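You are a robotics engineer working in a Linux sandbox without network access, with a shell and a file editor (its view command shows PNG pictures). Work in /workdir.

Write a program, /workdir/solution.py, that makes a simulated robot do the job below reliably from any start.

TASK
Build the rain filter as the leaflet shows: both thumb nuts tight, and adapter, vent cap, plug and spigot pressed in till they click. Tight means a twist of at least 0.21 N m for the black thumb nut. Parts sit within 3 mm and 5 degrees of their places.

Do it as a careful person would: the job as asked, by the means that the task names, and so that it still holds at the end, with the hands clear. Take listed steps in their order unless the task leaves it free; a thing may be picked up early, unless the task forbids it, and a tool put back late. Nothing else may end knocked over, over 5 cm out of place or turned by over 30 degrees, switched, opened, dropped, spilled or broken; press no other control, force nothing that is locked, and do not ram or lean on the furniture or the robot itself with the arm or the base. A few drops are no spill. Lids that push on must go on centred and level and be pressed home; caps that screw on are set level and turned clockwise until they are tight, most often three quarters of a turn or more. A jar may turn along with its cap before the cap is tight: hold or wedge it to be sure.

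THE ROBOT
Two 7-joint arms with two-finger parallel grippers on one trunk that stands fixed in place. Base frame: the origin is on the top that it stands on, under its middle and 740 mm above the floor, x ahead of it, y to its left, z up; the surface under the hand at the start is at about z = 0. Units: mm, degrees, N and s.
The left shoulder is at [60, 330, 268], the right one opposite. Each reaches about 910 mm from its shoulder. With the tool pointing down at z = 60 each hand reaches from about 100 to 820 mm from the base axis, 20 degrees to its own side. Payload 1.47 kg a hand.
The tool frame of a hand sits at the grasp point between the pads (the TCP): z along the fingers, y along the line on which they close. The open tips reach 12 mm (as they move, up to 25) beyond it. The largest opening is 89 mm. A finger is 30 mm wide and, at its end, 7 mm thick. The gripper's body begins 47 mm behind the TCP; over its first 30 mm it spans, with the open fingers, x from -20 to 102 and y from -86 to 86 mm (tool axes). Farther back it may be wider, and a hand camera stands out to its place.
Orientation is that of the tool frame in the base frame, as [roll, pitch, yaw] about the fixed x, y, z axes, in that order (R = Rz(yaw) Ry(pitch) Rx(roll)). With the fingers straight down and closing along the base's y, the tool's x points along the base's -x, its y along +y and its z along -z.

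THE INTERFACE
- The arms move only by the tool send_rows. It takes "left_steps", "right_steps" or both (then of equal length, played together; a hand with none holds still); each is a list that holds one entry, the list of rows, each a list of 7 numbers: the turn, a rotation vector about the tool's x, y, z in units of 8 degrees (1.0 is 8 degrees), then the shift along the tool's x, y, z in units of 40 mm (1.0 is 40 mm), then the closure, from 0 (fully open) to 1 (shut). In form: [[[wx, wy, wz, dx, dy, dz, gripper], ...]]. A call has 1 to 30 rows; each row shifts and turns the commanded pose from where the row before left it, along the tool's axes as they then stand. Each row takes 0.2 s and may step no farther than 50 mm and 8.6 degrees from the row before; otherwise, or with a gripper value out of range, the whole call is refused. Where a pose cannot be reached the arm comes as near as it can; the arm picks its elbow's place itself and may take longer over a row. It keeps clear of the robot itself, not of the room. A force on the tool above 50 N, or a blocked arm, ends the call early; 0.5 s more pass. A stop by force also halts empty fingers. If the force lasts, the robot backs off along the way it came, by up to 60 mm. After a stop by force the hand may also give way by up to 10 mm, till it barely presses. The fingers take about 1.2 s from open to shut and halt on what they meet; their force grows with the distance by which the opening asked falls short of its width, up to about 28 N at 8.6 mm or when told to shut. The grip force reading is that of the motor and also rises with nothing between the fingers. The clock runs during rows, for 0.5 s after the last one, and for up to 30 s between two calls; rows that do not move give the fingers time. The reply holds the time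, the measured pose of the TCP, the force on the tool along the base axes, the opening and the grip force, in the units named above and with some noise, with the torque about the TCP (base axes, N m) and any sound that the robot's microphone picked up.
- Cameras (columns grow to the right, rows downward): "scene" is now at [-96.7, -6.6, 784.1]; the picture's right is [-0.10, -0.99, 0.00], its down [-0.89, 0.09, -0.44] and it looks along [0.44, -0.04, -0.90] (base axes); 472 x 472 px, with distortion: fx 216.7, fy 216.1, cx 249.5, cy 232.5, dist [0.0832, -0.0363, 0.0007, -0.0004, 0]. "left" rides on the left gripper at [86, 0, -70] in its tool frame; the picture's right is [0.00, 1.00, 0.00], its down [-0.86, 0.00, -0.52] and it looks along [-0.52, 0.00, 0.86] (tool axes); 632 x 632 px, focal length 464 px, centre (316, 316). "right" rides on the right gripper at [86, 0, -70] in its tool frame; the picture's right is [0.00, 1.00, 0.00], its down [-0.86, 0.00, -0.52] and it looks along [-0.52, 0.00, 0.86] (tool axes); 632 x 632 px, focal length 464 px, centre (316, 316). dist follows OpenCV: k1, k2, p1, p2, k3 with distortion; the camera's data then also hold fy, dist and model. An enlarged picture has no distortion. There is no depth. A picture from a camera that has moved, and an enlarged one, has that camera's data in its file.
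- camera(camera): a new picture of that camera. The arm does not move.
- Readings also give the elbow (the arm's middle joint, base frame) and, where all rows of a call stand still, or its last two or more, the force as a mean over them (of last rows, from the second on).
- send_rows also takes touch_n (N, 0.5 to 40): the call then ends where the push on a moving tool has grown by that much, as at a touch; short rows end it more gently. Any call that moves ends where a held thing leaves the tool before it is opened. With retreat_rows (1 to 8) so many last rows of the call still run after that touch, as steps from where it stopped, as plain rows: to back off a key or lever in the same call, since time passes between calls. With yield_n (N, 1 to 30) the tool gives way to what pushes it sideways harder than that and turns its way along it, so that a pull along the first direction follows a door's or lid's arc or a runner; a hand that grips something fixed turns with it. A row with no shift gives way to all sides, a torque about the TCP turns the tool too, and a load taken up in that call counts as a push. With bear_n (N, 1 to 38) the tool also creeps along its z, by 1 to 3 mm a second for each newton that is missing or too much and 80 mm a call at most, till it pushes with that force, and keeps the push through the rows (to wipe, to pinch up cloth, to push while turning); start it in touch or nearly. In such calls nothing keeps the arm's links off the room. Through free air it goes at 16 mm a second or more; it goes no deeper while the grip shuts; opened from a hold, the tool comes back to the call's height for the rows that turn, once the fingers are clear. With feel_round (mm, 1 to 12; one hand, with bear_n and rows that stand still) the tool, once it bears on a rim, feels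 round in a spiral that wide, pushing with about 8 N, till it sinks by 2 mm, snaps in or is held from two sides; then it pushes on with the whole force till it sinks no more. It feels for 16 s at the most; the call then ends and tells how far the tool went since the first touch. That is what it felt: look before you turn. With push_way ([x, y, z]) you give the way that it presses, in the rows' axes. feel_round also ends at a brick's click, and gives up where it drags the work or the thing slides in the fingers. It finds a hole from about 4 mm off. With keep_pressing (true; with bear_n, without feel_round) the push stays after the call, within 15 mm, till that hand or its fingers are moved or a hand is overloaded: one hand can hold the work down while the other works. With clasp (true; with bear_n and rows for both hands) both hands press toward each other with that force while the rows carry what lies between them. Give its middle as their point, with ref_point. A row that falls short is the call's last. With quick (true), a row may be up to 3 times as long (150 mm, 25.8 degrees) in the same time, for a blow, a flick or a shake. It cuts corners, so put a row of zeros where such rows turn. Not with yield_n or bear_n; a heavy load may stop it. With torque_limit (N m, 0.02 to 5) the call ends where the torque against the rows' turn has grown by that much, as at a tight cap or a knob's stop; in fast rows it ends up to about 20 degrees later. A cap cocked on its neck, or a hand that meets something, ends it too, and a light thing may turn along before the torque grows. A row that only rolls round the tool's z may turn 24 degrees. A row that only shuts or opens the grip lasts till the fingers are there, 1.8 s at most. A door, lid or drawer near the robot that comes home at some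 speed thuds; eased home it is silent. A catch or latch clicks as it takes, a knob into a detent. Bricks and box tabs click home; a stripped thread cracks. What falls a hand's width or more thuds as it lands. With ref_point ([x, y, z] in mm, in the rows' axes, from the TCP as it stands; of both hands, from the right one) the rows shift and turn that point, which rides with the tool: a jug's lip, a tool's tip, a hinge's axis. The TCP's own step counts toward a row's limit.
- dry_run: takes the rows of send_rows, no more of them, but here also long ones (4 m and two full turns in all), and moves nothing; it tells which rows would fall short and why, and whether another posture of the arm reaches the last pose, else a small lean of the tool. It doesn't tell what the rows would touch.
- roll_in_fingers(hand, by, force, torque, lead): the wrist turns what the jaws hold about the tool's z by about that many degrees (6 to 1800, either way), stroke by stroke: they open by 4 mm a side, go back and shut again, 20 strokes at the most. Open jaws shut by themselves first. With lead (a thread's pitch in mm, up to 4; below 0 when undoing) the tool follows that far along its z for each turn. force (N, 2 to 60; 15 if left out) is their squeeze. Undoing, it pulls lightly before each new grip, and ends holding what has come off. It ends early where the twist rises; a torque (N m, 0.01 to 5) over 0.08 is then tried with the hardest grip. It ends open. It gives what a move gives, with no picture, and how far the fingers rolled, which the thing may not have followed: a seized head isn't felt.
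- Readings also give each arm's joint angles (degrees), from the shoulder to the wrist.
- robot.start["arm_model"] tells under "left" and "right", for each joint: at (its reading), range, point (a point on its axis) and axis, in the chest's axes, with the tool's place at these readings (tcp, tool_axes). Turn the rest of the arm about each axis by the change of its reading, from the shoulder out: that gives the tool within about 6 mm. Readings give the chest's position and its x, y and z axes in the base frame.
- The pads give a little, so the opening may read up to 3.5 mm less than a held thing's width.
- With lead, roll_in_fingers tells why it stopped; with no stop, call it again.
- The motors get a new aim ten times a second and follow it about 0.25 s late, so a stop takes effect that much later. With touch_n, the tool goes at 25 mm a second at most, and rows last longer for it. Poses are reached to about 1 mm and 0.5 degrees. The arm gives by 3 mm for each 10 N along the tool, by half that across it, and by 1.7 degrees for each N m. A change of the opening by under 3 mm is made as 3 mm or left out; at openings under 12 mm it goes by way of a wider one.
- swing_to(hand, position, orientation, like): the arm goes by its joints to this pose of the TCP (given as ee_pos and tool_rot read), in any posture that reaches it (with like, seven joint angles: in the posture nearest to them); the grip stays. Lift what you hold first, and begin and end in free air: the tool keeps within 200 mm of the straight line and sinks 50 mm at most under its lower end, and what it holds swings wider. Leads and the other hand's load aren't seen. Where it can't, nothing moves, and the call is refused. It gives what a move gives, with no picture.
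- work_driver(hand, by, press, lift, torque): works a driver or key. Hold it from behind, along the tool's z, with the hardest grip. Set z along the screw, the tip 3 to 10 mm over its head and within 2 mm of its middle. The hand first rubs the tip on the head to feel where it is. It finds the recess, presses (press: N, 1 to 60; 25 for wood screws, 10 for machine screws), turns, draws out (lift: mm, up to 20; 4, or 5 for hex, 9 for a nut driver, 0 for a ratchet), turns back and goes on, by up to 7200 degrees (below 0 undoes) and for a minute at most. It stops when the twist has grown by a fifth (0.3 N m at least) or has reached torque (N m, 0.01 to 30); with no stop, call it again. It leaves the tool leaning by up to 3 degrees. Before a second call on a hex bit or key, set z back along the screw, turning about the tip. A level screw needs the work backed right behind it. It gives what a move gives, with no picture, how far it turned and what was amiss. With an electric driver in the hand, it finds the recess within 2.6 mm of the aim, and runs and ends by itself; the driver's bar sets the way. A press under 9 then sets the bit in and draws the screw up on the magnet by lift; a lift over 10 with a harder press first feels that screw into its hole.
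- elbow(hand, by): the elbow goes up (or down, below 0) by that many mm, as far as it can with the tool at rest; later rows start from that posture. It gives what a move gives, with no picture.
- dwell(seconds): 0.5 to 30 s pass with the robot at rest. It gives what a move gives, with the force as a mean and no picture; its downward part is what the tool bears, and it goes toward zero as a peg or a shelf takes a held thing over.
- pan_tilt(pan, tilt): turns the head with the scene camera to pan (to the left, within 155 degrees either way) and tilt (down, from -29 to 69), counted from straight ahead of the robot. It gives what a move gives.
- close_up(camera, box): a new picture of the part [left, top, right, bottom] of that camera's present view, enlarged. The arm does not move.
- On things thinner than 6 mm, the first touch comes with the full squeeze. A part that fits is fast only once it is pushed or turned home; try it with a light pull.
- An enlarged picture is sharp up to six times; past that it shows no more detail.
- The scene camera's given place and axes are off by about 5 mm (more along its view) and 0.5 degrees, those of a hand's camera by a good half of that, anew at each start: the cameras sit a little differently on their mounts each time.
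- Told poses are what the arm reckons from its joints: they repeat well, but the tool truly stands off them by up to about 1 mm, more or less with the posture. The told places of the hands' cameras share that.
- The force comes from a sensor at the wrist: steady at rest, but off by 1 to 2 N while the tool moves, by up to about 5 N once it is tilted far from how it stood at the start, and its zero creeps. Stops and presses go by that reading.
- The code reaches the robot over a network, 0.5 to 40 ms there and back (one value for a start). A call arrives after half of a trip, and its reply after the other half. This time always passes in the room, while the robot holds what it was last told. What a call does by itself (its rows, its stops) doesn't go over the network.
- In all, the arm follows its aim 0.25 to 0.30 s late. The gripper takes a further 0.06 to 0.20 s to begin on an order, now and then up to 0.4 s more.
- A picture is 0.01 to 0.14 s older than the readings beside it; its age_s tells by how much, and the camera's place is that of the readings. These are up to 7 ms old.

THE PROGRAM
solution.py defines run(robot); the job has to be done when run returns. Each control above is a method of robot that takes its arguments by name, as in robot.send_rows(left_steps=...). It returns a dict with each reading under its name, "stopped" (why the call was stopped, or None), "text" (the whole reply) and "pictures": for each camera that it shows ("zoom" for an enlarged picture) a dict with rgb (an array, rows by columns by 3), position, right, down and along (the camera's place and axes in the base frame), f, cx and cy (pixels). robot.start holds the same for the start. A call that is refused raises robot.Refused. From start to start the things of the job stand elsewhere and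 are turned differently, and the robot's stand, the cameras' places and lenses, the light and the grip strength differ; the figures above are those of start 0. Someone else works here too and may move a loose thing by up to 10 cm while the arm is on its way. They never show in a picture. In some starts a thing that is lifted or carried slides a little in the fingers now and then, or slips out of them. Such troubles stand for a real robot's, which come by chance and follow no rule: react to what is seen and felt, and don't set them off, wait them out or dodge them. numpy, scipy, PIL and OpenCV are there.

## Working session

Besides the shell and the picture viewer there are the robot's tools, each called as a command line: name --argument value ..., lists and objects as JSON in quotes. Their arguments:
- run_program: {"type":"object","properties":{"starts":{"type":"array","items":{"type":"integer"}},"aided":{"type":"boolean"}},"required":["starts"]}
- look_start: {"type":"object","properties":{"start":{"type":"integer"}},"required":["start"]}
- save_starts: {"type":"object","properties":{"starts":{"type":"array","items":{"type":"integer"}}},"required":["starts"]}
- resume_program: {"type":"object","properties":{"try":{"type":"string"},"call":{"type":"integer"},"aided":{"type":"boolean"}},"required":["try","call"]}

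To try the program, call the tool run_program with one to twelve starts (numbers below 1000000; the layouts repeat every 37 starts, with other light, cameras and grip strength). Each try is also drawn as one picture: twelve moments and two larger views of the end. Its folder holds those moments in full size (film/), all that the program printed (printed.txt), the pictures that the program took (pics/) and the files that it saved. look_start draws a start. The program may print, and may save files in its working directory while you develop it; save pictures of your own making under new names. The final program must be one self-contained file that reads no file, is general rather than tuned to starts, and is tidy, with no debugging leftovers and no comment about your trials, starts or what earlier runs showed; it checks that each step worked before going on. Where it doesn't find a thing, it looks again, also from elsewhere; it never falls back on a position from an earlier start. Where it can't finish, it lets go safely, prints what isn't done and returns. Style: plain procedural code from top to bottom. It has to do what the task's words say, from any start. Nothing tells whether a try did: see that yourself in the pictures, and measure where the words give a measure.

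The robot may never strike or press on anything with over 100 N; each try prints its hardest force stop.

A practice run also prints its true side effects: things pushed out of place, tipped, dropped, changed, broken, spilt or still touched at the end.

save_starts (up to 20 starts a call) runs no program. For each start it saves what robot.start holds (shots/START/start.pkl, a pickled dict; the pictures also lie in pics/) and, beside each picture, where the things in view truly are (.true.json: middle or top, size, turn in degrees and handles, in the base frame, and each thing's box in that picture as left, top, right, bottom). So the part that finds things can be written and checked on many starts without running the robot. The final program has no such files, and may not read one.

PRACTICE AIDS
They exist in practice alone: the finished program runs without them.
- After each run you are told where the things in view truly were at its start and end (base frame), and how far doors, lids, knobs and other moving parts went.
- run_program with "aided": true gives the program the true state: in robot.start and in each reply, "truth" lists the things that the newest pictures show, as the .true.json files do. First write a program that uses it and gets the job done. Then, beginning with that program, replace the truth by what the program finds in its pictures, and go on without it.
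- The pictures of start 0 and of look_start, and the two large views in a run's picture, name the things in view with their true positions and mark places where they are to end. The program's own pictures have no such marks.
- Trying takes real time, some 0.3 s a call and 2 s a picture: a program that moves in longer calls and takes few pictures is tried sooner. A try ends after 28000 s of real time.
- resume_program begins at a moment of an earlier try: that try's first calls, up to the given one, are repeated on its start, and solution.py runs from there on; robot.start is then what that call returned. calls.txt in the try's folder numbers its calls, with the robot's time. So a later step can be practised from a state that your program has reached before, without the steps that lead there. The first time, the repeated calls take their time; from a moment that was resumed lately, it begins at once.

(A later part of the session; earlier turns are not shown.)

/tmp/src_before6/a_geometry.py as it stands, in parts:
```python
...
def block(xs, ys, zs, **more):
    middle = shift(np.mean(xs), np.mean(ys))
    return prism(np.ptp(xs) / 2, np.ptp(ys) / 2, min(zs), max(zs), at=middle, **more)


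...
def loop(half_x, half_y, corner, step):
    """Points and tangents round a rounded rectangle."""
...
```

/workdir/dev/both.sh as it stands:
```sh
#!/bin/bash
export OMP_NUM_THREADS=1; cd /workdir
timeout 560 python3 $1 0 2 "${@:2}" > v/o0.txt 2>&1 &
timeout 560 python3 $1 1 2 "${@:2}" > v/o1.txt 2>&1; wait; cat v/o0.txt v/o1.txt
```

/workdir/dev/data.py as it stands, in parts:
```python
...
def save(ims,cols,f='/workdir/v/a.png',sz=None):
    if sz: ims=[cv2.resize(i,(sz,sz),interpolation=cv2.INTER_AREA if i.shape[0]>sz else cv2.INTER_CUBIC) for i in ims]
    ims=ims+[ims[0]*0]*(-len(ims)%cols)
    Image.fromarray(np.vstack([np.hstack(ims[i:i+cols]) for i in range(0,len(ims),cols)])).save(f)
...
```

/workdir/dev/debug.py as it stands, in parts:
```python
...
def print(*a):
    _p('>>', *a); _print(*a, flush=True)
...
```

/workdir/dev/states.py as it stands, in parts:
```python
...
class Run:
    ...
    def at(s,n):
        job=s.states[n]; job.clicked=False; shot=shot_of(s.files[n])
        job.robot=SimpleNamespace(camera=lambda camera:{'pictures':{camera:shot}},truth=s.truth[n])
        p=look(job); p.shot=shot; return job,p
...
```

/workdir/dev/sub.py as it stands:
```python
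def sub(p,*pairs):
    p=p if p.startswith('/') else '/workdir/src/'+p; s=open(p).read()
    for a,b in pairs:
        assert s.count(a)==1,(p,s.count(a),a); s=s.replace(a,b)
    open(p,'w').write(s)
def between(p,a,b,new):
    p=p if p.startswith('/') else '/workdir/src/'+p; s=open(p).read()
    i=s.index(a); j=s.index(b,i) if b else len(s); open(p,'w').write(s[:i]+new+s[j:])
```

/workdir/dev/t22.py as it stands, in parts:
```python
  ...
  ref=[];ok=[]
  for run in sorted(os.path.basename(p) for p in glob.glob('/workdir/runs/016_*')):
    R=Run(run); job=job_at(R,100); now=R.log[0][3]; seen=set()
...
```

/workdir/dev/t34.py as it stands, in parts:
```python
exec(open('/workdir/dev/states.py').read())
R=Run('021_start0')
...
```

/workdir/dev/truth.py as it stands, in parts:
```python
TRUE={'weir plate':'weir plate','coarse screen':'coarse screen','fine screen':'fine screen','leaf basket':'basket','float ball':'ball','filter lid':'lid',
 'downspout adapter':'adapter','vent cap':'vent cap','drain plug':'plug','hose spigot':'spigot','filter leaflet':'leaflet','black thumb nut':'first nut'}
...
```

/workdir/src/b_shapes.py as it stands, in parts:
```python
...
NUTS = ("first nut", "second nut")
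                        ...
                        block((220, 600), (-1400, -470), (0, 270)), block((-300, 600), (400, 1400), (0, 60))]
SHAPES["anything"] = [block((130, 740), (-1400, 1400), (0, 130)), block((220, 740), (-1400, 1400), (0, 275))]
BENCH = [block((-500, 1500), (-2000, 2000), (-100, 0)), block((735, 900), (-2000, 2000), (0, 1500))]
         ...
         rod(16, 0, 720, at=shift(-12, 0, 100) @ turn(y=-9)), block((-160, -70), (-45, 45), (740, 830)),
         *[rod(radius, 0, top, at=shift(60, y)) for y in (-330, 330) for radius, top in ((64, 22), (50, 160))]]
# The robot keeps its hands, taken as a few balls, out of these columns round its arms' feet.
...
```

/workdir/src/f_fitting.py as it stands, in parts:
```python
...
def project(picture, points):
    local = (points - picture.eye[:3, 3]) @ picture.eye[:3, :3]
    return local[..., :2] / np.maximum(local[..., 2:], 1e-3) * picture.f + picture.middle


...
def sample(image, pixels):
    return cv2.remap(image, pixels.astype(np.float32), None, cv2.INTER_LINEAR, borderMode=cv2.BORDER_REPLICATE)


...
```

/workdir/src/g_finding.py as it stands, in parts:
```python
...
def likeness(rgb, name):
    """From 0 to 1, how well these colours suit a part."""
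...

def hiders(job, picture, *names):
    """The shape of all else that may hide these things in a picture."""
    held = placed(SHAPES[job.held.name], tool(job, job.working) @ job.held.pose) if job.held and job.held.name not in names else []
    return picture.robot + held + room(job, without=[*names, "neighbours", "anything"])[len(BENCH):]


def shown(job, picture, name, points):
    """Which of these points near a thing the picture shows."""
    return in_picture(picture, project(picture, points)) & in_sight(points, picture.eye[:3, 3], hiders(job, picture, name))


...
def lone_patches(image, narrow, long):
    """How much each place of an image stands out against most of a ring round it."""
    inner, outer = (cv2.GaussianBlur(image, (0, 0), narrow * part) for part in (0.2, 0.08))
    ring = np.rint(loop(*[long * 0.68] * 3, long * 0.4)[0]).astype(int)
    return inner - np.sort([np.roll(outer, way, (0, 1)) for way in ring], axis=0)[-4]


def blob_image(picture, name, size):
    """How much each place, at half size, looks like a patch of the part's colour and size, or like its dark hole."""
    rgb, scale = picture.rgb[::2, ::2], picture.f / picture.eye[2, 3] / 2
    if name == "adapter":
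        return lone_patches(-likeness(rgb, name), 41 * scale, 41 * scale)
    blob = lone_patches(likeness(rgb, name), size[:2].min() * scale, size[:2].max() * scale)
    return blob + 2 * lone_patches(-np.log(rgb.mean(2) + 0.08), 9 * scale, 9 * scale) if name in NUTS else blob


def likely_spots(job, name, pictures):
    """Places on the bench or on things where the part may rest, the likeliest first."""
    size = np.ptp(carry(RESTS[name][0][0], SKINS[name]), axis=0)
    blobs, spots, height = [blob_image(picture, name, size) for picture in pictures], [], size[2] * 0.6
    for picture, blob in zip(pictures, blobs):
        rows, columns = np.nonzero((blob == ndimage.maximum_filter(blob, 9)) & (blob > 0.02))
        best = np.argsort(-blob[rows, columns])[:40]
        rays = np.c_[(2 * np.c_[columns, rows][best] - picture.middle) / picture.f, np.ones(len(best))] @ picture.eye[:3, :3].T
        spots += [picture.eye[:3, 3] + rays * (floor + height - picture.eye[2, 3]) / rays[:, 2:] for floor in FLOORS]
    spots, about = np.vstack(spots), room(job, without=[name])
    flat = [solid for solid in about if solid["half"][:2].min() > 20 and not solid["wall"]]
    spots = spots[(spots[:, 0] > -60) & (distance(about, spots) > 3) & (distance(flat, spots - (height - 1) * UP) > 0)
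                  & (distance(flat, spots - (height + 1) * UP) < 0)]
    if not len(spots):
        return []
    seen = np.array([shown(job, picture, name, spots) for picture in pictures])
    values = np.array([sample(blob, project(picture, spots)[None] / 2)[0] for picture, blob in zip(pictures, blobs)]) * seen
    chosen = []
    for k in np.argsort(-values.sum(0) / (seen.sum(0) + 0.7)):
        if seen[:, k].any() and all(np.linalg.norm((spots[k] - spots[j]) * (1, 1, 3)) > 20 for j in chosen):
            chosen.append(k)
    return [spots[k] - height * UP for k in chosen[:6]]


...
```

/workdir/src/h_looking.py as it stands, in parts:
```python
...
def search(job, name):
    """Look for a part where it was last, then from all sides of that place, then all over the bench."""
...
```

View /workdir/v/a.png

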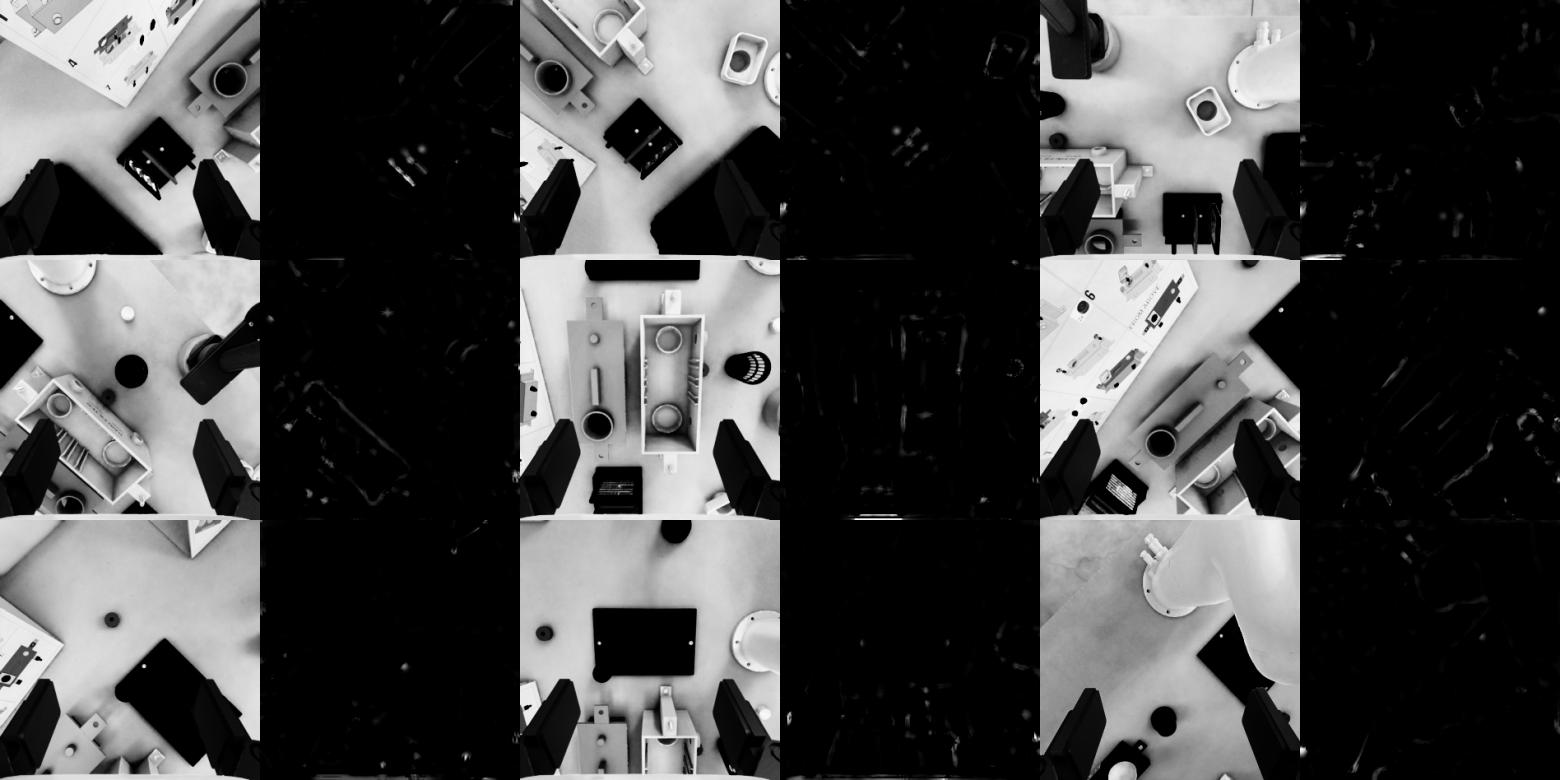

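```bash
cd /workdir && cat > dev/t35.py <<'EOF'
# recall of likely_spots and true / false scores over the surveys
exec(open('/workdir/dev/states.py').read())
def survey_of(run):
    R=Run(run); key=min(k for k in R.states if not isinstance(k,int)); job=R.states[key]
    ns=[n for n in R.states if isinstance(n,int) and n<=key[0] and 'anything' not in R.states[n].places]
    T=[]
    for n in ns:
        for t in R.truth[n]:
            if not any(o['name']==t['name'] and np.allclose(o['centre'],t['centre'],atol=3) for o in T): T.append(t)
    return job,[R.at(n)[1] for n in ns],T
RUNS=sorted(os.path.basename(r) for r in glob.glob('/workdir/runs/021_*')+glob.glob('/workdir/runs/016_*'))
if sys.argv[0].endswith('t35.py'):
  for run in RUNS[int(sys.argv[1])::int(sys.argv[2])]:
    job,pics,T=survey_of(run); out=[]
    for name in sys.argv[3:]:
        name=name.replace('_',' '); job.places.pop(name,None)
        true=[np.array(t['centre']) for t in T if TRUE.get(t['name'])==name]
        spots=likely_spots(job,name,pics)
        rank=[k for k,s in enumerate(spots) if any(np.linalg.norm((s-c)[:2])<14 for c in true)]
        out.append(f'{name} {rank}')
    print(run,*out,flush=True)
EOF
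dev/both.sh dev/t35.py vent_cap adapter first_nut plug spigot ball basket
```

```text
016_start0 vent cap [5] adapter [4] first nut [0] plug [0] spigot [0] ball [0] basket [1]
016_start13 vent cap [0] adapter [0] first nut [0] plug [0] spigot [0] ball [0] basket [1]
016_start20 vent cap [0] adapter [0] first nut [0] plug [0] spigot [0] ball [0] basket []
016_start27 vent cap [2] adapter [0] first nut [0] plug [0] spigot [0] ball [0] basket [0, 5]
016_start33 vent cap [2] adapter [0] first nut [0] plug [0] spigot [0] ball [0] basket [1]
016_start4 vent cap [0] adapter [0] first nut [0] plug [0] spigot [0] ball [0] basket [1]
021_start0 vent cap [] adapter [3] first nut [0] plug [0] spigot [0] ball [0] basket [1]
021_start16 vent cap [0] adapter [4] first nut [0] plug [0] spigot [0] ball [0] basket []
021_start2 vent cap [0] adapter [0] first nut [0] plug [0] spigot [0] ball [0] basket [1]
021_start25 vent cap [0] adapter [4] first nut [0] plug [0] spigot [0] ball [0] basket [1]
021_start3 vent cap [1] adapter [0] first nut [0] plug [0] spigot [0] ball [0, 1] basket [1]
021_start34 vent cap [0] adapter [0] first nut [0] plug [0] spigot [0] ball [0] basket [1]
016_start1 vent cap [0] adapter [0] first nut [0] plug [0] spigot [0] ball [0] basket [1]
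016_start16 vent cap [0] adapter [4] first nut [0] plug [0] spigot [0] ball [0] basket []
016_start25 vent cap [0] adapter [4] first nut [0] plug [0] spigot [0] ball [0] basket [1]
016_start3 vent cap [0] adapter [0] first nut [0] plug [0] spigot [0] ball [0] basket [1]
016_start34 vent cap [0] adapter [0] first nut [0] plug [0] spigot [0] ball [0] basket [2]
016_start7 vent cap [0] adapter [1] first nut [0] plug [0] spigot [0] ball [0] basket [2]
021_start1 vent cap [0] adapter [0] first nut [0] plug [0] spigot [0] ball [0] basket [1]
021_start19 vent cap [2] adapter [3] first nut [0] plug [0] spigot [0] ball [0] basket [1]
021_start21 vent cap [0] adapter [5] first nut [0] plug [0] spigot [0] ball [0] basket [2]
021_start27 vent cap [0] adapter [0] first nut [0] plug [0] spigot [0] ball [0] basket [0, 5]
021_start33 vent cap [2] adapter [0] first nut [0] plug [0] spigot [0] ball [0] basket [1]
021_start7 vent cap [0] adapter [1] first nut [0] plug [0] spigot [0] ball [0] basket [1]
```

```bash
cd /workdir && cat > dev/t36.py <<'EOF'
exec(open('/workdir/dev/t35.py').read())
ims=[]
for run in RUNS[12:]:
    R=Run(run); last=[k[0] for k in R.states if not isinstance(k,int) and k[1]=='vent cap'][0]
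    rows=[]
    for n in [n for n in R.states if isinstance(n,int) and n<last+16 and 'anything' not in R.states[n].places]:
        t=[t for t in R.truth[n] if t['name']=='vent cap']
        if not t or R.states[n].held and R.states[n].held.name=='vent cap': continue
        job,p=R.at(n); c=np.array([t[0]['centre']],float)+(0,0,3)
        if not shown(job,p,'vent cap',c)[0]: continue
        px=project(p,c)[0]; d=np.linalg.norm(p.eye[:3,3]-c); s=p.f/d
        L=np.log(p.rgb.min(2)+0.08); ring=loop(1,1,1,0.2)[0]
        inner=sample(L,(px+ring*5*s)[None])[0]; outer=sample(L,(px+ring*22*s)[None])[0]
        rows.append((n,round(d),round(float(np.median(inner)),2),round(float(inner.min()),2),round(float(np.median(outer)),2),round(float(np.percentile(outer,75)),2)))
        if len(rows)<=8:
            w=int(40*s); im=cv2.getRectSubPix(p.shot['rgb'],(2*w,2*w),tuple(map(float,px))); ims.append(cv2.resize(im,(120,120)))
    while len(ims)%8: ims.append(ims[0]*0)
    print(run,rows)
save(ims,16)
EOF
OMP_NUM_THREADS=1 python3 dev/t36.py
```

```text
021_start0 [(47, 396, 0.74, 0.69, 0.24, 0.3), (50, 464, 0.82, 0.77, 0.3, 0.46), (59, 506, 0.76, 0.72, 0.23, 0.3), (76, 221, 0.74, 0.68, 0.22, 0.26), (81, 190, 0.8, 0.74, 0.28, 0.33), (86, 169, 0.82, 0.77, 0.29, 0.49), (144, 422, 0.91, 0.57, 0.59, 0.64), (148, 410, 0.95, 0.54, 0.62, 0.68), (158, 397, 1.0, 0.66, 0.68, 0.72), (177, 413, 0.92, 0.65, 0.57, 0.62), (179, 401, 0.95, 0.49, 0.61, 0.66), (185, 390, 0.55, -0.91, -0.92, 0.55), (206, 408, 0.92, 0.57, 0.33, 0.54), (211, 396, 0.86, 0.35, 0.38, 0.58), (290, 491, 0.67, 0.17, 0.3, 0.46), (295, 477, 0.63, -0.0, 0.32, 0.48), (391, 374, 0.86, 0.71, 0.36, 0.44), (448, 396, 0.89, 0.6, 0.48, 0.55), (478, 417, 0.69, 0.15, 0.52, 0.56), (480, 409, 0.67, 0.09, 0.54, 0.58), (495, 434, 0.7, 0.08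, 0.45, 0.51), (503, 423, 0.64, 0.28, 0.37, 0.42), (527, 315, 0.67, 0.64, 0.05, 0.1), (531, 379, 0.78, 0.71, 0.14, 0.17)]
021_start1 [(50, 435, 0.7, 0.67, 0.06, 0.15), (53, 395, 0.66, 0.63, 0.04, 0.07), (56, 396, 0.72, 0.69, 0.13, 0.19), (469, 176, 0.52, 0.43, -0.02, 0.04), (471, 146, 0.25, 0.14, -0.06, -0.01), (478, 127, -0.18, -0.34, -1.05, -0.47)]
021_start16 [(46, 618, 0.45, 0.44, -0.11, -0.05), (55, 432, 0.57, 0.5, -0.01, 0.07), (58, 394, 0.5, 0.46, -0.04, -0.03), (61, 446, 0.59, 0.53, 0.01, 0.05), (111, 455, 0.3, -1.08, 0.11, 0.25), (215, 536, 0.18, -0.62, 0.05, 0.26), (226, 545, 0.67, 0.33, 0.16, 0.19), (322, 322, 0.52, -0.0, 0.08, 0.11), (330, 373, 0.58, 0.54, 0.02, 0.1), (353, 416, -0.25, -0.48, -0.35, -0.09), (355, 403, -0.3, -0.78, -0.18, -0.04), (360, 429, 0.49, 0.37, -0.09, -0.04), (365, 412, 0.49, 0.22, -0.12, -0.03), (455, 175, 0.54, 0.4, 0.11, 0.14), (457, 146, 0.39, 0.3, 0.15, 0.19), (462, 127, 0.0, -0.14, -1.04, -0.47)]
021_start19 [(47, 428, 0.56, 0.48, -0.17, -0.06), (53, 472, 0.41, -0.03, -0.21, -0.1), (56, 478, 0.43, 0.1, -0.2, -0.06), (59, 414, 0.35, 0.27, -0.37, -0.17), (62, 436, 0.53, 0.51, -0.16, -0.06), (365, 329, -0.06, -0.11, -0.22, -0.03), (379, 232, 0.44, 0.36, -0.19, -0.04), (381, 212, 0.44, 0.35, -0.21, -0.04), (386, 256, 0.41, 0.34, -0.19, -0.05), (391, 228, 0.43, 0.35, -0.18, -0.03), (442, 266, 0.38, 0.1, -0.43, -0.06), (526, 168, 0.69, 0.66, 0.0, 0.12), (528, 140, 0.69, 0.61, 0.04, 0.14)]
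021_start2 [(52, 451, 0.69, 0.64, -0.19, -0.1), (55, 372, 0.46, 0.44, -0.42, -0.36), (58, 370, 0.54, 0.48, -0.38, -0.31), (65, 458, 0.57, 0.52, -0.37, -0.32), (84, 458, 0.73, 0.6, -0.02, 0.03), (109, 331, 0.79, 0.4, -0.25, 0.08), (284, 522, 0.5, 0.44, -0.21, -0.16), (483, 167, 0.34, 0.25, -0.4, -0.33), (487, 139, 0.12, 0.01, -0.47, -0.38)]
021_start21 [(45, 460, 0.61, 0.53, -0.15, 0.03), (48, 407, 0.61, 0.54, -0.17, -0.12), (51, 443, 0.56, 0.52, -0.2, -0.09), (54, 390, 0.44, 0.36, -0.32, -0.21), (57, 407, 0.51, 0.46, -0.17, -0.12), (85, 402, 0.79, 0.72, -0.12, 0.03), (87, 371, 0.82, 0.77, -0.13, 0.15), (95, 390, 0.76, 0.7, -0.23, -0.02), (180, 341, 0.5, 0.36, 0.07, 0.48), (212, 289, 0.78, 0.71, -0.11, 0.05), (215, 273, 0.79, 0.73, -0.16, 0.45), (275, 293, 0.67, 0.45, -0.02, 0.12), (289, 456, 0.55, -0.01, -0.07, -0.02), (293, 444, 0.56, -0.05, -0.05, 0.0), (300, 466, 0.56, -0.07, -0.08, -0.05), (305, 453, 0.54, -0.03, -0.04, -0.02), (386, 224, 0.68, 0.61, -0.03, 0.01), (390, 205, 0.69, 0.61, -0.04, 0.03), (397, 249, 0.67, 0.62, -0.05, -0.02), (401, 222, 0.7, 0.61, -0.02, 0.02), (448, 246, 0.74, 0.66, 0.02, 0.06), (488, 163, 0.57, 0.45, -0.12, -0.02), (490, 135, 0.43, 0.27, -0.11, -0.05), (493, 117, -0.06, -0.37, -0.63, -0.31)]
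021_start25 [(53, 411, 0.03, -0.27, -0.09, -0.06), (59, 434, 0.32, 0.24, -0.21, -0.04), (62, 430, 0.38, 0.19, -0.2, -0.07), (65, 508, 0.37, 0.2, -0.31, -0.19), (122, 281, 0.36, 0.01, 0.03, 0.1), (127, 244, 0.35, 0.08, 0.23, 0.3), (136, 270, 0.36, 0.03, 0.05, 0.09), (437, 261, 0.63, 0.6, -0.1, -0.0), (523, 164, 0.56, 0.44, 0.04, 0.11), (525, 135, 0.4, 0.31, 0.01, 0.14), (529, 116, 0.06, -0.07, -0.78, -0.41)]
021_start27 [(45, 428, 0.54, 0.52, -0.29, -0.21), (48, 410, 0.57, 0.5, -0.0, 0.22), (54, 482, 0.31, 0.13, -0.26, -0.08), (57, 415, 0.3, 0.19, -0.3, -0.16), (60, 433, 0.46, 0.21, -0.18, -0.06), (123, 207, 0.58, 0.49, 0.06, 0.17), (125, 152, 0.61, 0.5, 0.11, 0.25), (134, 196, 0.59, 0.5, 0.06, 0.21), (258, 187, 0.62, 0.45, -0.1, 0.08), (260, 160, 0.57, 0.46, -0.19, 0.19), (357, 311, 0.12, -0.1, -0.45, -0.07), (370, 243, 0.44, 0.34, -0.24, 0.02), (372, 223, 0.44, 0.35, -0.23, 0.03), (379, 266, 0.42, 0.3, -0.23, 0.0), (384, 239, 0.42, 0.32, -0.23, 0.01), (507, 176, 0.49, 0.31, -0.19, 0.03), (510, 182, 0.51, 0.35, -0.11, 0.06)]
021_start3 [(56, 437, 0.63, 0.25, -0.04, 0.18), (59, 394, 0.6, 0.55, 0.01, 0.07), (66, 414, 0.61, 0.55, -0.1, -0.05), (110, 329, 0.49, -0.11, -0.09, 0.21), (121, 415, 0.35, 0.14, -0.52, 0.41), (123, 393, 0.67, 0.13, 0.53, 0.8), (132, 418, 0.36, 0.2, 0.45, 0.53), (489, 173, 0.57, 0.43, -0.04, 0.14)]
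021_start33 [(50, 388, 0.59, 0.54, 0.04, 0.08), (54, 485, 0.6, 0.53, 0.14, 0.19), (63, 442, 0.65, 0.62, 0.14, 0.23), (66, 393, 0.59, 0.54, 0.09, 0.12), (125, 367, 0.8, 0.73, 0.45, 0.49), (137, 356, 0.82, 0.76, 0.41, 0.48), (202, 419, 0.98, 0.59, 0.58, 0.65), (205, 409, 1.0, 0.48, 0.62, 0.71), (213, 406, 1.01, 0.49, 0.64, 0.75), (224, 446, 0.86, 0.64, 0.58, 0.65), (229, 435, 0.87, 0.59, 0.61, 0.68), (234, 452, 0.77, 0.55, 0.46, 0.53), (427, 381, 0.71, 0.56, 0.24, 0.38), (503, 167, 0.51, 0.46, 0.05, 0.08), (505, 137, 0.39, 0.34, -0.02, 0.04)]
021_start34 [(62, 395, 0.62, 0.56, 0.01, 0.09), (117, 440, 0.57, 0.1, -0.12, 0.16), (205, 480, 0.82, 0.56, 0.27, 0.32), (210, 472, 0.84, 0.57, 0.34, 0.37), (245, 498, 0.82, 0.47, 0.26, 0.32), (247, 490, 0.81, 0.49, 0.28, 0.32), (252, 504, 0.65, 0.4, 0.08, 0.13), (256, 225, 0.49, 0.4, 0.06, 0.16), (504, 172, 0.58, 0.44, 0.11, 0.25)]
021_start7 [(44, 456, 0.46, 0.4, -0.07, 0.02), (47, 378, 0.51, 0.46, 0.02, 0.03), (50, 414, 0.64, 0.59, 0.14, 0.19), (59, 443, 0.52, 0.48, -0.09, -0.03), (73, 459, 0.51, -0.0, -0.06, 0.22), (94, 312, 0.78, 0.63, 0.25, 0.29), (124, 271, 0.63, 0.58, 0.15, 0.28), (136, 262, 0.6, 0.58, 0.17, 0.28), (251, 273, 0.66, 0.62, 0.12, 0.22), (273, 361, 0.54, 0.24, 0.0, 0.06), (289, 377, 0.56, 0.49, 0.05, 0.08), (295, 359, 0.56, -0.18, 0.02, 0.06), (363, 320, 0.69, 0.64, 0.26, 0.32), (366, 305, 0.73, 0.68, 0.28, 0.35), (372, 337, 0.71, 0.65, 0.24, 0.31), (377, 316, 0.71, 0.68, 0.27, 0.35), (446, 262, -1.33, -1.83, -1.04, -0.21), (450, 307, 0.62, 0.6, 0.12, 0.14), (454, 298, 0.63, 0.58, 0.13, 0.17), (482, 166, 0.39, 0.3, -0.12, 0.02)]
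```

View /workdir/v/a.png

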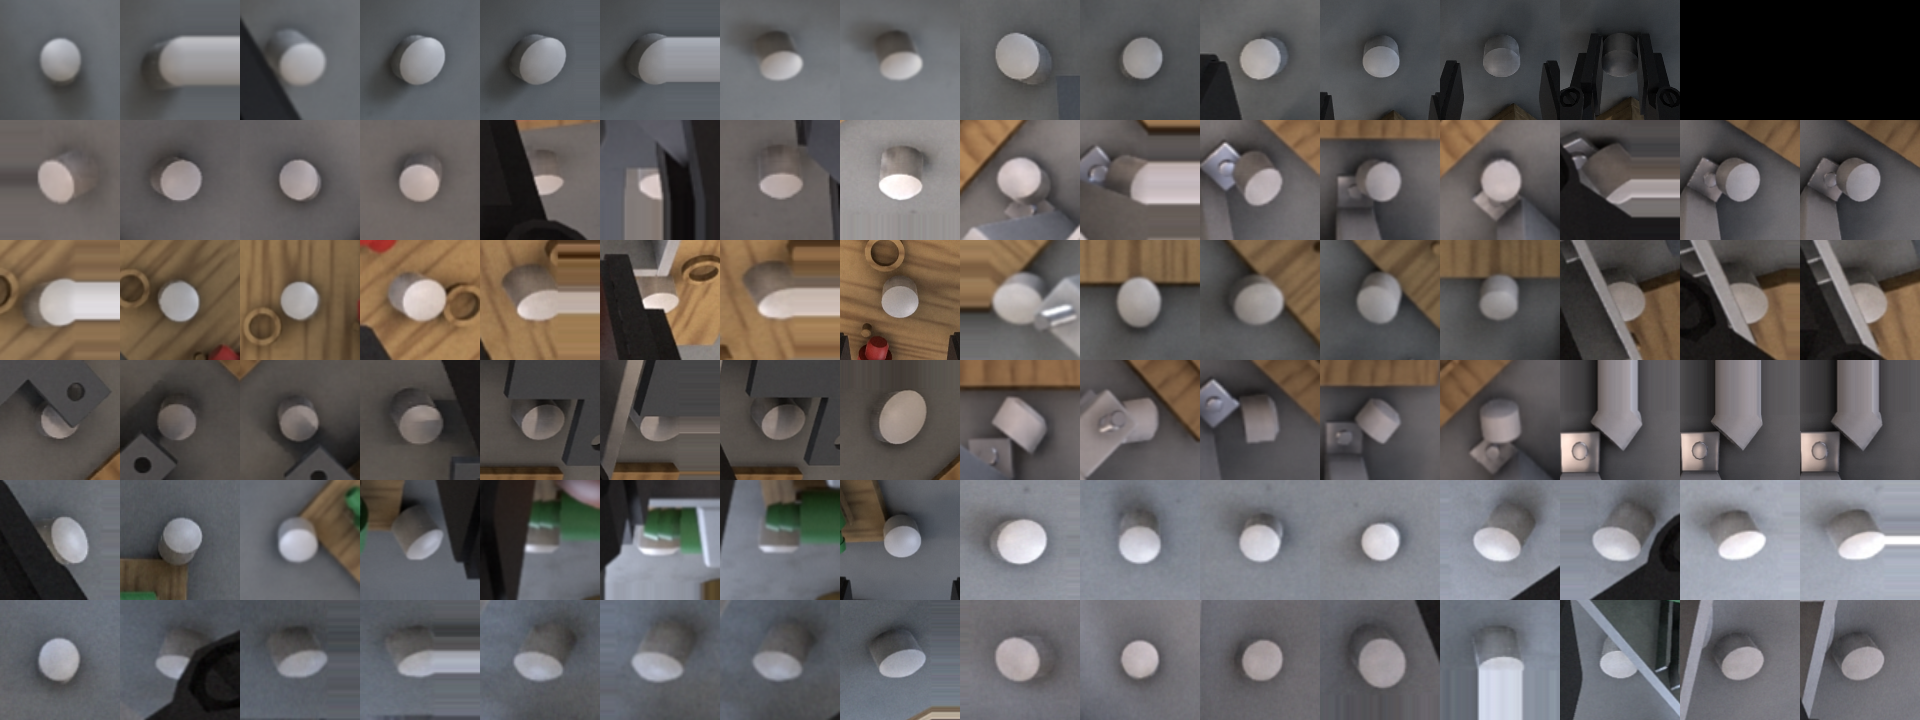

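```bash
cd /workdir && cat runs/021_*/debug.txt | grep "  find " | grep -v "vent cap" | python3 -c "
import sys,re,collections,numpy as np
D=collections.defaultdict(list)
for l in sys.stdin:
    m=re.search(r'find ([a-z ]+) n=(\d+) ([\d.]+)',l); D[(m[1],min(int(m[2]),3))].append(float(m[3]))
for k in sorted(D): print(k,np.sort(D[k])[:8],np.median(D[k]))
"; for r in runs/021_*; do grep "find vent" $r/debug.txt | head -3 | cut -c1-120; done; grep -h -B3 -A6 "not where it was" runs/021_start16/debug.txt | head -30 | cut -c1-150
```

```text
('adapter', 1) [0.46 0.47 0.49 0.49 0.5  0.5  0.51 0.52] 0.505
('adapter', 2) [0.44 0.45 0.47 0.48 0.49 0.5  0.51 0.51] 0.505
('adapter', 3) [0.63 0.66 0.67 0.68 0.69 0.7  0.7  0.72] 0.7
('ball', 1) [0.75 0.77 0.8  0.82 0.82 0.84 0.85 0.85] 0.845
('ball', 2) [0.65 0.67 0.73 0.74 0.77 0.78 0.8  0.83] 0.79
('ball', 3) [0.65 0.76 0.8  0.8  0.81 0.81 0.83 0.84] 0.8200000000000001
('basket', 1) [0.46 0.53 0.6  0.62 0.65 0.65 0.65 0.66] 0.655
('basket', 2) [0.31 0.46 0.6  0.6  0.66 0.66 0.66 0.68] 0.66
('basket', 3) [0.58 0.58 0.59 0.59 0.6  0.6  0.6  0.62] 0.6
('coarse screen', 1) [0.85 0.89 0.9  0.9  0.91 0.91 0.92 0.92] 0.915
('coarse screen', 2) [0.83 0.85 0.85 0.85 0.86 0.87 0.88 0.89] 0.875
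('coarse screen', 3) [0.77 0.81 0.84 0.84 0.86 0.87 0.87 0.87] 0.87
('fine screen', 1) [0.66 0.67 0.7  0.71 0.73 0.73 0.74 0.74] 0.735
('fine screen', 2) [0.65 0.66 0.68 0.68 0.69 0.71 0.72 0.73] 0.715
('fine screen', 3) [0.5  0.5  0.52 0.53 0.55 0.55 0.56 0.56] 0.555
('first nut', 1) [0.54 0.56 0.58 0.59 0.59 0.6  0.6  0.61] 0.6
('first nut', 2) [0.51 0.51 0.55 0.56 0.56 0.56 0.58 0.58] 0.5700000000000001
('first nut', 3) [0.51 0.56 0.59 0.64 0.65 0.65 0.66 0.67] 0.655
('lid', 1) [0.63 0.64 0.66 0.68 0.69 0.69 0.7  0.7 ] 0.695
('lid', 2) [0.63 0.68 0.68 0.68 0.68 0.69 0.71 0.71] 0.7
('plug', 1) [0.62 0.65 0.69 0.69 0.7  0.7  0.7  0.72] 0.72
('plug', 2) [0.63 0.66 0.67 0.69 0.69 0.7  0.71 0.72] 0.715
('plug', 3) [0.59 0.59 0.6  0.61 0.62 0.65 0.68 0.69] 0.665
('second nut', 1) [0.4  0.42 0.44 0.45 0.46 0.46 0.47 0.49] 0.535
('second nut', 2) [0.27 0.29 0.4  0.42 0.43 0.44 0.47 0.5 ] 0.505
('second nut', 3) [0.45 0.56 0.6  0.62 0.66 0.69 0.69 0.69] 0.69
('spigot', 1) [0.5  0.5  0.52 0.54 0.55 0.55 0.55 0.55] 0.59
('spigot', 2) [0.48 0.52 0.53 0.54 0.55 0.55 0.56 0.56] 0.58
('spigot', 3) [0.48 0.53 0.55 0.57 0.57 0.58 0.59 0.59] 0.585
('weir plate', 1) [0.57 0.58 0.58 0.59 0.59 0.61 0.62 0.62] 0.615
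('weir plate', 2) [0.56 0.58 0.59 0.59 0.59 0.61 0.62 0.63] 0.615
('weir plate', 3) [0.34 0.4  0.4  0.43 0.44 0.44 0.46 0.46] 0.45
[66 90s]   find vent cap n=9 0.36 11.0s at [ -18.6 -318.8   11.9] err [ -63.6 -146.8    1.9] tilt 90/0
[531 816s]   find vent cap n=2 0.48 3.9s at [ 428.6 -124.5   63. ] err [383.6  47.5  53. ] tilt 95/0
[540 837s]   find vent cap n=1 0.27 4.3s NONE
[66 92s]   find vent cap n=9 0.84 0.8s at [ 475.8 -192.3    9.5] err [-0.2 -1.3 -0.5] tilt 0/0
[469 738s]   find vent cap n=1 0.82 0.0s at [ 475.6 -191.6    9.5] err [-0.4 -0.6 -0.5] tilt 0/0
[471 739s]   find vent cap n=2 0.78 0.1s at [ 475.3 -191.7    9.5] err [-0.7 -0.7 -0.5] tilt 0/0
[61 80s]   find vent cap n=9 0.80 0.7s at [311.4  49.1   9.5] err [ 0.4  0.1 -0.5] tilt 0/0
[455 678s]   find vent cap n=1 0.81 0.0s at [311.6  49.2   9.5] err [ 0.6  0.2 -0.5] tilt 0/0
[457 679s]   find vent cap n=2 0.80 0.1s at [311.6  49.3   9.5] err [ 0.6  0.3 -0.5] tilt 0/0
[62 80s]   find vent cap n=9 0.76 1.4s at [246.1 -30.7  13.1] err [0.1 1.3 0.1] tilt 21/21
[526 778s]   find vent cap n=1 0.84 0.1s at [246.4 -31.1  13.1] err [0.4 0.9 0.1] tilt 21/21
[528 779s]   find vent cap n=2 0.84 0.1s at [246.6 -31.2  13.1] err [0.6 0.8 0.1] tilt 21/21
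[65 90s]   find vent cap n=9 0.70 0.9s at [ 346.8 -407.1   17.5] err [-0.2  0.9 -0.5] tilt 0/0
[483 725s]   find vent cap n=1 0.65 0.0s at [ 346.9 -408.    17.5] err [-0.1 -0.  -0.5] tilt 0/0
[487 728s]   find vent cap n=2 0.63 0.1s at [ 346.7 -408.    17.5] err [-0.3 -0.  -0.5] tilt 0/0
[65 92s]   find vent cap n=9 0.80 0.9s at [ 314.4 -294.7   13.2] err [0.4 0.3 0.2] tilt 20/21
[488 763s]   find vent cap n=1 0.77 0.0s at [ 314.  -295.    13.2] err [0.  0.  0.2] tilt 20/21
[490 765s]   find vent cap n=2 0.77 0.1s at [ 314.1 -295.    13.2] err [0.1 0.  0.2] tilt 20/21
[65 91s]   find vent cap n=9 0.66 0.8s at [ 384.2 -513.6    9.5] err [ 1.2  0.4 -0.5] tilt 0/0
[523 801s]   find vent cap n=1 0.80 0.1s at [ 383.6 -513.5    9.5] err [ 0.6  0.5 -0.5] tilt 0/0
[525 803s]   find vent cap n=2 0.80 0.1s at [ 383.4 -513.4    9.5] err [ 0.4  0.6 -0.5] tilt 0/0
[60 80s]   find vent cap n=9 0.44 12.6s at [238.9 -36.    9.2] err [ 0.9  1.  -2.8] tilt 11/90
[507 779s]   find vent cap n=1 0.68 2.8s at [238.6 -36.4  11.9] err [ 0.6  0.6 -0.1] tilt 90/90
[510 788s]   find vent cap n=1 0.82 0.1s at [238.9 -36.6  11.9] err [ 0.9  0.4 -0.1] tilt 90/90
[66 94s]   find vent cap n=9 0.47 1.2s at [ 206.8 -409.6   12.9] err [-0.2 -0.6 -1.1] tilt 18/24
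[489 728s]   find vent cap n=1 0.72 0.1s at [ 207.2 -409.3   13.8] err [ 0.2 -0.3 -0.2] tilt 24/24
[494 734s]   find vent cap n=1 0.76 0.0s at [ 207.5 -409.4   13.8] err [ 0.5 -0.4 -0.2] tilt 24/24
[66 90s]   find vent cap n=9 0.83 1.0s at [  89.1 -618.1    9.5] err [-0.9 -0.1 -0.5] tilt 0/0
[503 760s]   find vent cap n=1 0.79 0.0s at [  89.6 -617.2    9.5] err [-0.4  0.8 -0.5] tilt 0/0
[505 762s]   find vent cap n=2 0.76 0.1s at [  89.7 -617.3    9.4] err [-0.3  0.7 -0.6] tilt 0/0
[62 83s]   find vent cap n=9 0.80 0.6s at [ 27.4 143.9   9.5] err [-0.6 -0.1 -0.5] tilt 10/0
[504 756s]   find vent cap n=1 0.65 0.0s at [ 28.7 143.4  10.2] err [ 0.7 -0.6  0.2] tilt 0/0
[518 783s]   find vent cap n=1 0.87 0.0s at [ 28.6 144.4   9.5] err [ 0.6  0.4 -0.5] tilt 0/0
[66 93s]   find vent cap n=9 0.77 0.8s at [ 149.9 -187.     9.5] err [-0.1 -0.  -0.5] tilt 0/0
[482 773s]   find vent cap n=1 0.76 0.1s at [ 150.  -186.6    9.5] err [ 0.   0.4 -0.5] tilt 0/0
[485 775s]   find vent cap n=2 0.72 0.1s at [ 150.  -186.6    9.5] err [ 0.   0.4 -0.5] tilt 0/0
[312 443s]   plan second nut right lean 0 span 29.4 open 51 cost 3.5 staged False 0.3s
[322 462s]   find second nut n=1 0.55 0.0s at [465.9 170.    8. ] err [-0.1 -1.  -0. ] tilt 0/0
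[326 465s]   find second nut n=2 0.27 5.7s NONE
[326 465s]   !! take: it is not where it was
[326 465s] >> second nut: it is not where it was
[327 472s]   search second nut
[333 479s]   find second nut n=2 0.69 0.2s at [555.  169.9   8. ] err [-0.  -0.1 -0. ] tilt 0/0
[333 479s]   plan second nut right lean 0 span 29.4 open 51 cost 3.1 staged False 0.3s
[337 484s]   find second nut n=1 0.55 0.0s at [554.4 169.9   8. ] err [-0.6 -0.1 -0. ] tilt 0/0
[339 486s]   find second nut n=2 0.53 0.1s at [554.4 170.1   8. ] err [-0.6  0.1 -0. ] tilt 0/0
[344 492s]   feel short -0.1 F [ 0.1 -0.3  0.2] 
```

```bash
cd /workdir && cat > /tmp/e.py <<'EOF'
exec(open('dev/sub.py').read())
between('g_finding.py','def blob_image(','def likely_spots(','''def blob_image(picture, name, size):
    """How much each place, at half size, looks like a patch of the part's colour and size, or like its dark hole."""
    rgb, scale = picture.rgb[::2, ::2], picture.f / picture.eye[2, 3] / 2
    if name == "adapter":
        return lone_patches(likeness(rgb, NUTS[0]), 41 * scale, 41 * scale)
    if name == "vent cap":
        return lone_patches(ndimage.grey_opening(whiteness(rgb), int(11 * scale) + 1), 24 * scale, 24 * scale)
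    blob = lone_patches(likeness(rgb, name), size[:2].min() * scale, size[:2].max() * scale)
    return blob + 2 * lone_patches(-whiteness(rgb), 9 * scale, 9 * scale) if name in NUTS else blob


''')
sub('g_finding.py',('''def hiders(job, picture, *names):''','''def whiteness(rgb):
    return np.log(rgb.min(-1) + 0.08)


def hiders(job, picture, *names):'''))
sub('b_shapes.py',("""for radius, top in ((64, 22), (50, 160))]]""","""for radius, top in ((64, 22), (50, 160))],
         *[block((-38, 20), (y - 24, y + 24), (0, 62)) for y in (-330, 330)]]"""))
EOF
python3 /tmp/e.py; dev/both.sh dev/t35.py vent_cap adapter first_nut
```

```text
016_start0 vent cap [2] adapter [1] first nut [0]
016_start13 vent cap [0] adapter [1] first nut [0]
016_start20 vent cap [0] adapter [0] first nut [0]
016_start27 vent cap [0] adapter [1] first nut [0]
016_start33 vent cap [0] adapter [0] first nut [0]
016_start4 vent cap [0] adapter [0] first nut [0]
021_start0 vent cap [1] adapter [1] first nut [0]
021_start16 vent cap [0] adapter [0] first nut [0]
021_start2 vent cap [0] adapter [0] first nut [0]
021_start25 vent cap [0] adapter [2] first nut [0]
021_start3 vent cap [0] adapter [0] first nut [0]
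021_start34 vent cap [0] adapter [0] first nut [0]
016_start1 vent cap [0] adapter [0] first nut [0]
016_start16 vent cap [0] adapter [2] first nut [0]
016_start25 vent cap [1] adapter [2] first nut [0]
016_start3 vent cap [0] adapter [0] first nut [0]
016_start34 vent cap [0] adapter [0] first nut [0]
016_start7 vent cap [0] adapter [1] first nut [0]
021_start1 vent cap [0] adapter [0] first nut [0]
021_start19 vent cap [0] adapter [3] first nut [0]
021_start21 vent cap [0] adapter [4] first nut [0]
021_start27 vent cap [0] adapter [1] first nut [0]
021_start33 vent cap [0] adapter [0] first nut [0]
021_start7 vent cap [0] adapter [1] first nut [0]
```

```bash
cd /workdir && for r in 021_start0 021_start33 021_start3; do grep -A14 "MOUNT second" runs/$r/debug.txt | cut -c1-150; done
```

```text
[346 512s] == MOUNT second nut
[346 512s]   plan second nut left lean -12 span 29.4 open 51 cost 6.0 staged False 0.4s
[358 535s]   find second nut n=1 0.40 1.8s at [191.  -84.7   8. ] err [1.  0.3 0. ] tilt 0/0
[358 535s]   !! take: it lies otherwise than it seemed to
[358 535s] >> second nut: it lies otherwise than it seemed to
[358 535s]   plan second nut left lean -25 span 29.4 open 51 cost 7.6 staged False 1.4s
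[361 541s]   find second nut n=1 0.42 2.5s at [190.8 -85.    8. ] err [ 0.8 -0.   0. ] tilt 0/0
[363 544s]   find second nut n=2 0.42 4.7s at [190.7 -84.8   8. ] err [0.7 0.2 0. ] tilt 0/0
[363 544s]   !! take: it lies otherwise than it seemed to
[363 544s] >> second nut: it lies otherwise than it seemed to
[364 550s]   plan second nut left lean -12 span 29.4 open 42 cost 7.6 staged False 1.3s
[368 555s]   find second nut n=1 0.44 2.9s at [190.8 -84.9   8. ] err [0.8 0.1 0. ] tilt 0/0
[371 560s]   find second nut n=2 0.40 4.4s at [190.8 -85.    8. ] err [0.8 0.  0. ] tilt 0/0
[376 570s]   feel short 0.5 F [ 0.1 -0.4  0. ] 
[379 573s]   took w=30.0 at [190.4 -84.6  77.8] err [ 0.4  0.4 -0.2] tilt 0/0
[323 480s] == MOUNT second nut
[323 480s]   plan second nut right lean 0 span 29.4 open 51 cost 3.2 staged False 0.2s
[334 499s]   find second nut n=1 0.59 0.0s at [ 337.5 -510.2    8. ] err [-0.5 -0.2  0. ] tilt 0/0
[336 500s]   find second nut n=2 0.29 4.7s at [ 337.5 -510.2    8. ] err [-54.5 -13.2   0. ] tilt 0/0
[336 500s]   !! take: it lies otherwise than it seemed to
[336 500s] >> second nut: it lies otherwise than it seemed to
[337 506s]   plan second nut right lean 0 span 29.4 open 51 cost 2.4 staged False 0.2s
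[340 508s]   find second nut n=1 0.46 0.2s at [ 392.1 -496.7    8. ] err [0.1 0.3 0. ] tilt 0/0
[340 508s]   !! take: it lies otherwise than it seemed to
[340 508s] >> second nut: it lies otherwise than it seemed to
[340 508s]   plan second nut right lean 0 span 29.4 open 51 cost 2.5 staged False 0.3s
[343 511s]   find second nut n=1 0.47 0.0s at [ 392.2 -496.5    8. ] err [ 0.2  0.5 -0. ] tilt 0/0
[345 512s]   find second nut n=2 0.44 3.1s at [ 392.2 -496.6    8. ] err [ 0.2  0.4 -0. ] tilt 0/0
[350 522s]   feel short -0.5 F [ 0.   0.1 -0.1] 
[353 524s]   took w=30.0 at [ 391.7 -496.2   78.8] err [ 0.7  0.8 -0.2] tilt 0/0
[348 502s] == MOUNT second nut
[348 502s]   plan second nut left lean 0 span 29.4 open 51 cost 2.7 staged False 0.3s
[353 509s]   find second nut n=1 0.45 0.1s at [  30.3 -162.8    8. ] err [-0.7  0.2  0. ] tilt 0/0
[353 509s]   !! take: it lies otherwise than it seemed to
[353 509s] >> second nut: it lies otherwise than it seemed to
[353 509s]   plan second nut left lean 0 span 29.4 open 51 cost 2.7 staged False 0.2s
[356 512s]   find second nut n=1 0.46 0.0s at [  30.4 -163.2    8. ] err [-0.6 -0.2  0. ] tilt 0/0
[360 515s]   find second nut n=2 0.43 2.6s at [  30.5 -162.9    8.1] err [-0.5  0.1  0.1] tilt 0/0
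[365 524s]   feel short -0.2 F [-0.3  0.3  0.1] 
[368 527s]   took w=30.1 at [  30.8 -163.    78.2] err [ 0.8 -0.   0.2] tilt 0/0
[372 532s]   hold [0.5 0.  0. ] at [ 258.1 -197.8  151. ] err [-0.9  1.2  0. ] tilt 0/0
[372 532s]   housing 0.66 [259.3 -60.1   0.7] -0.10
[374 533s]   hold [0.5 0.  0. ] at [ 259.3 -197.8  130.3] err [-1.7  1.2 -0.7] tilt 0/1
[374 533s]   housing 0.66 [259.1 -60.3   0.4] -0.02
[376 537s]   feel short 9.6 F [-0.8  0.7 -0.5] 
```

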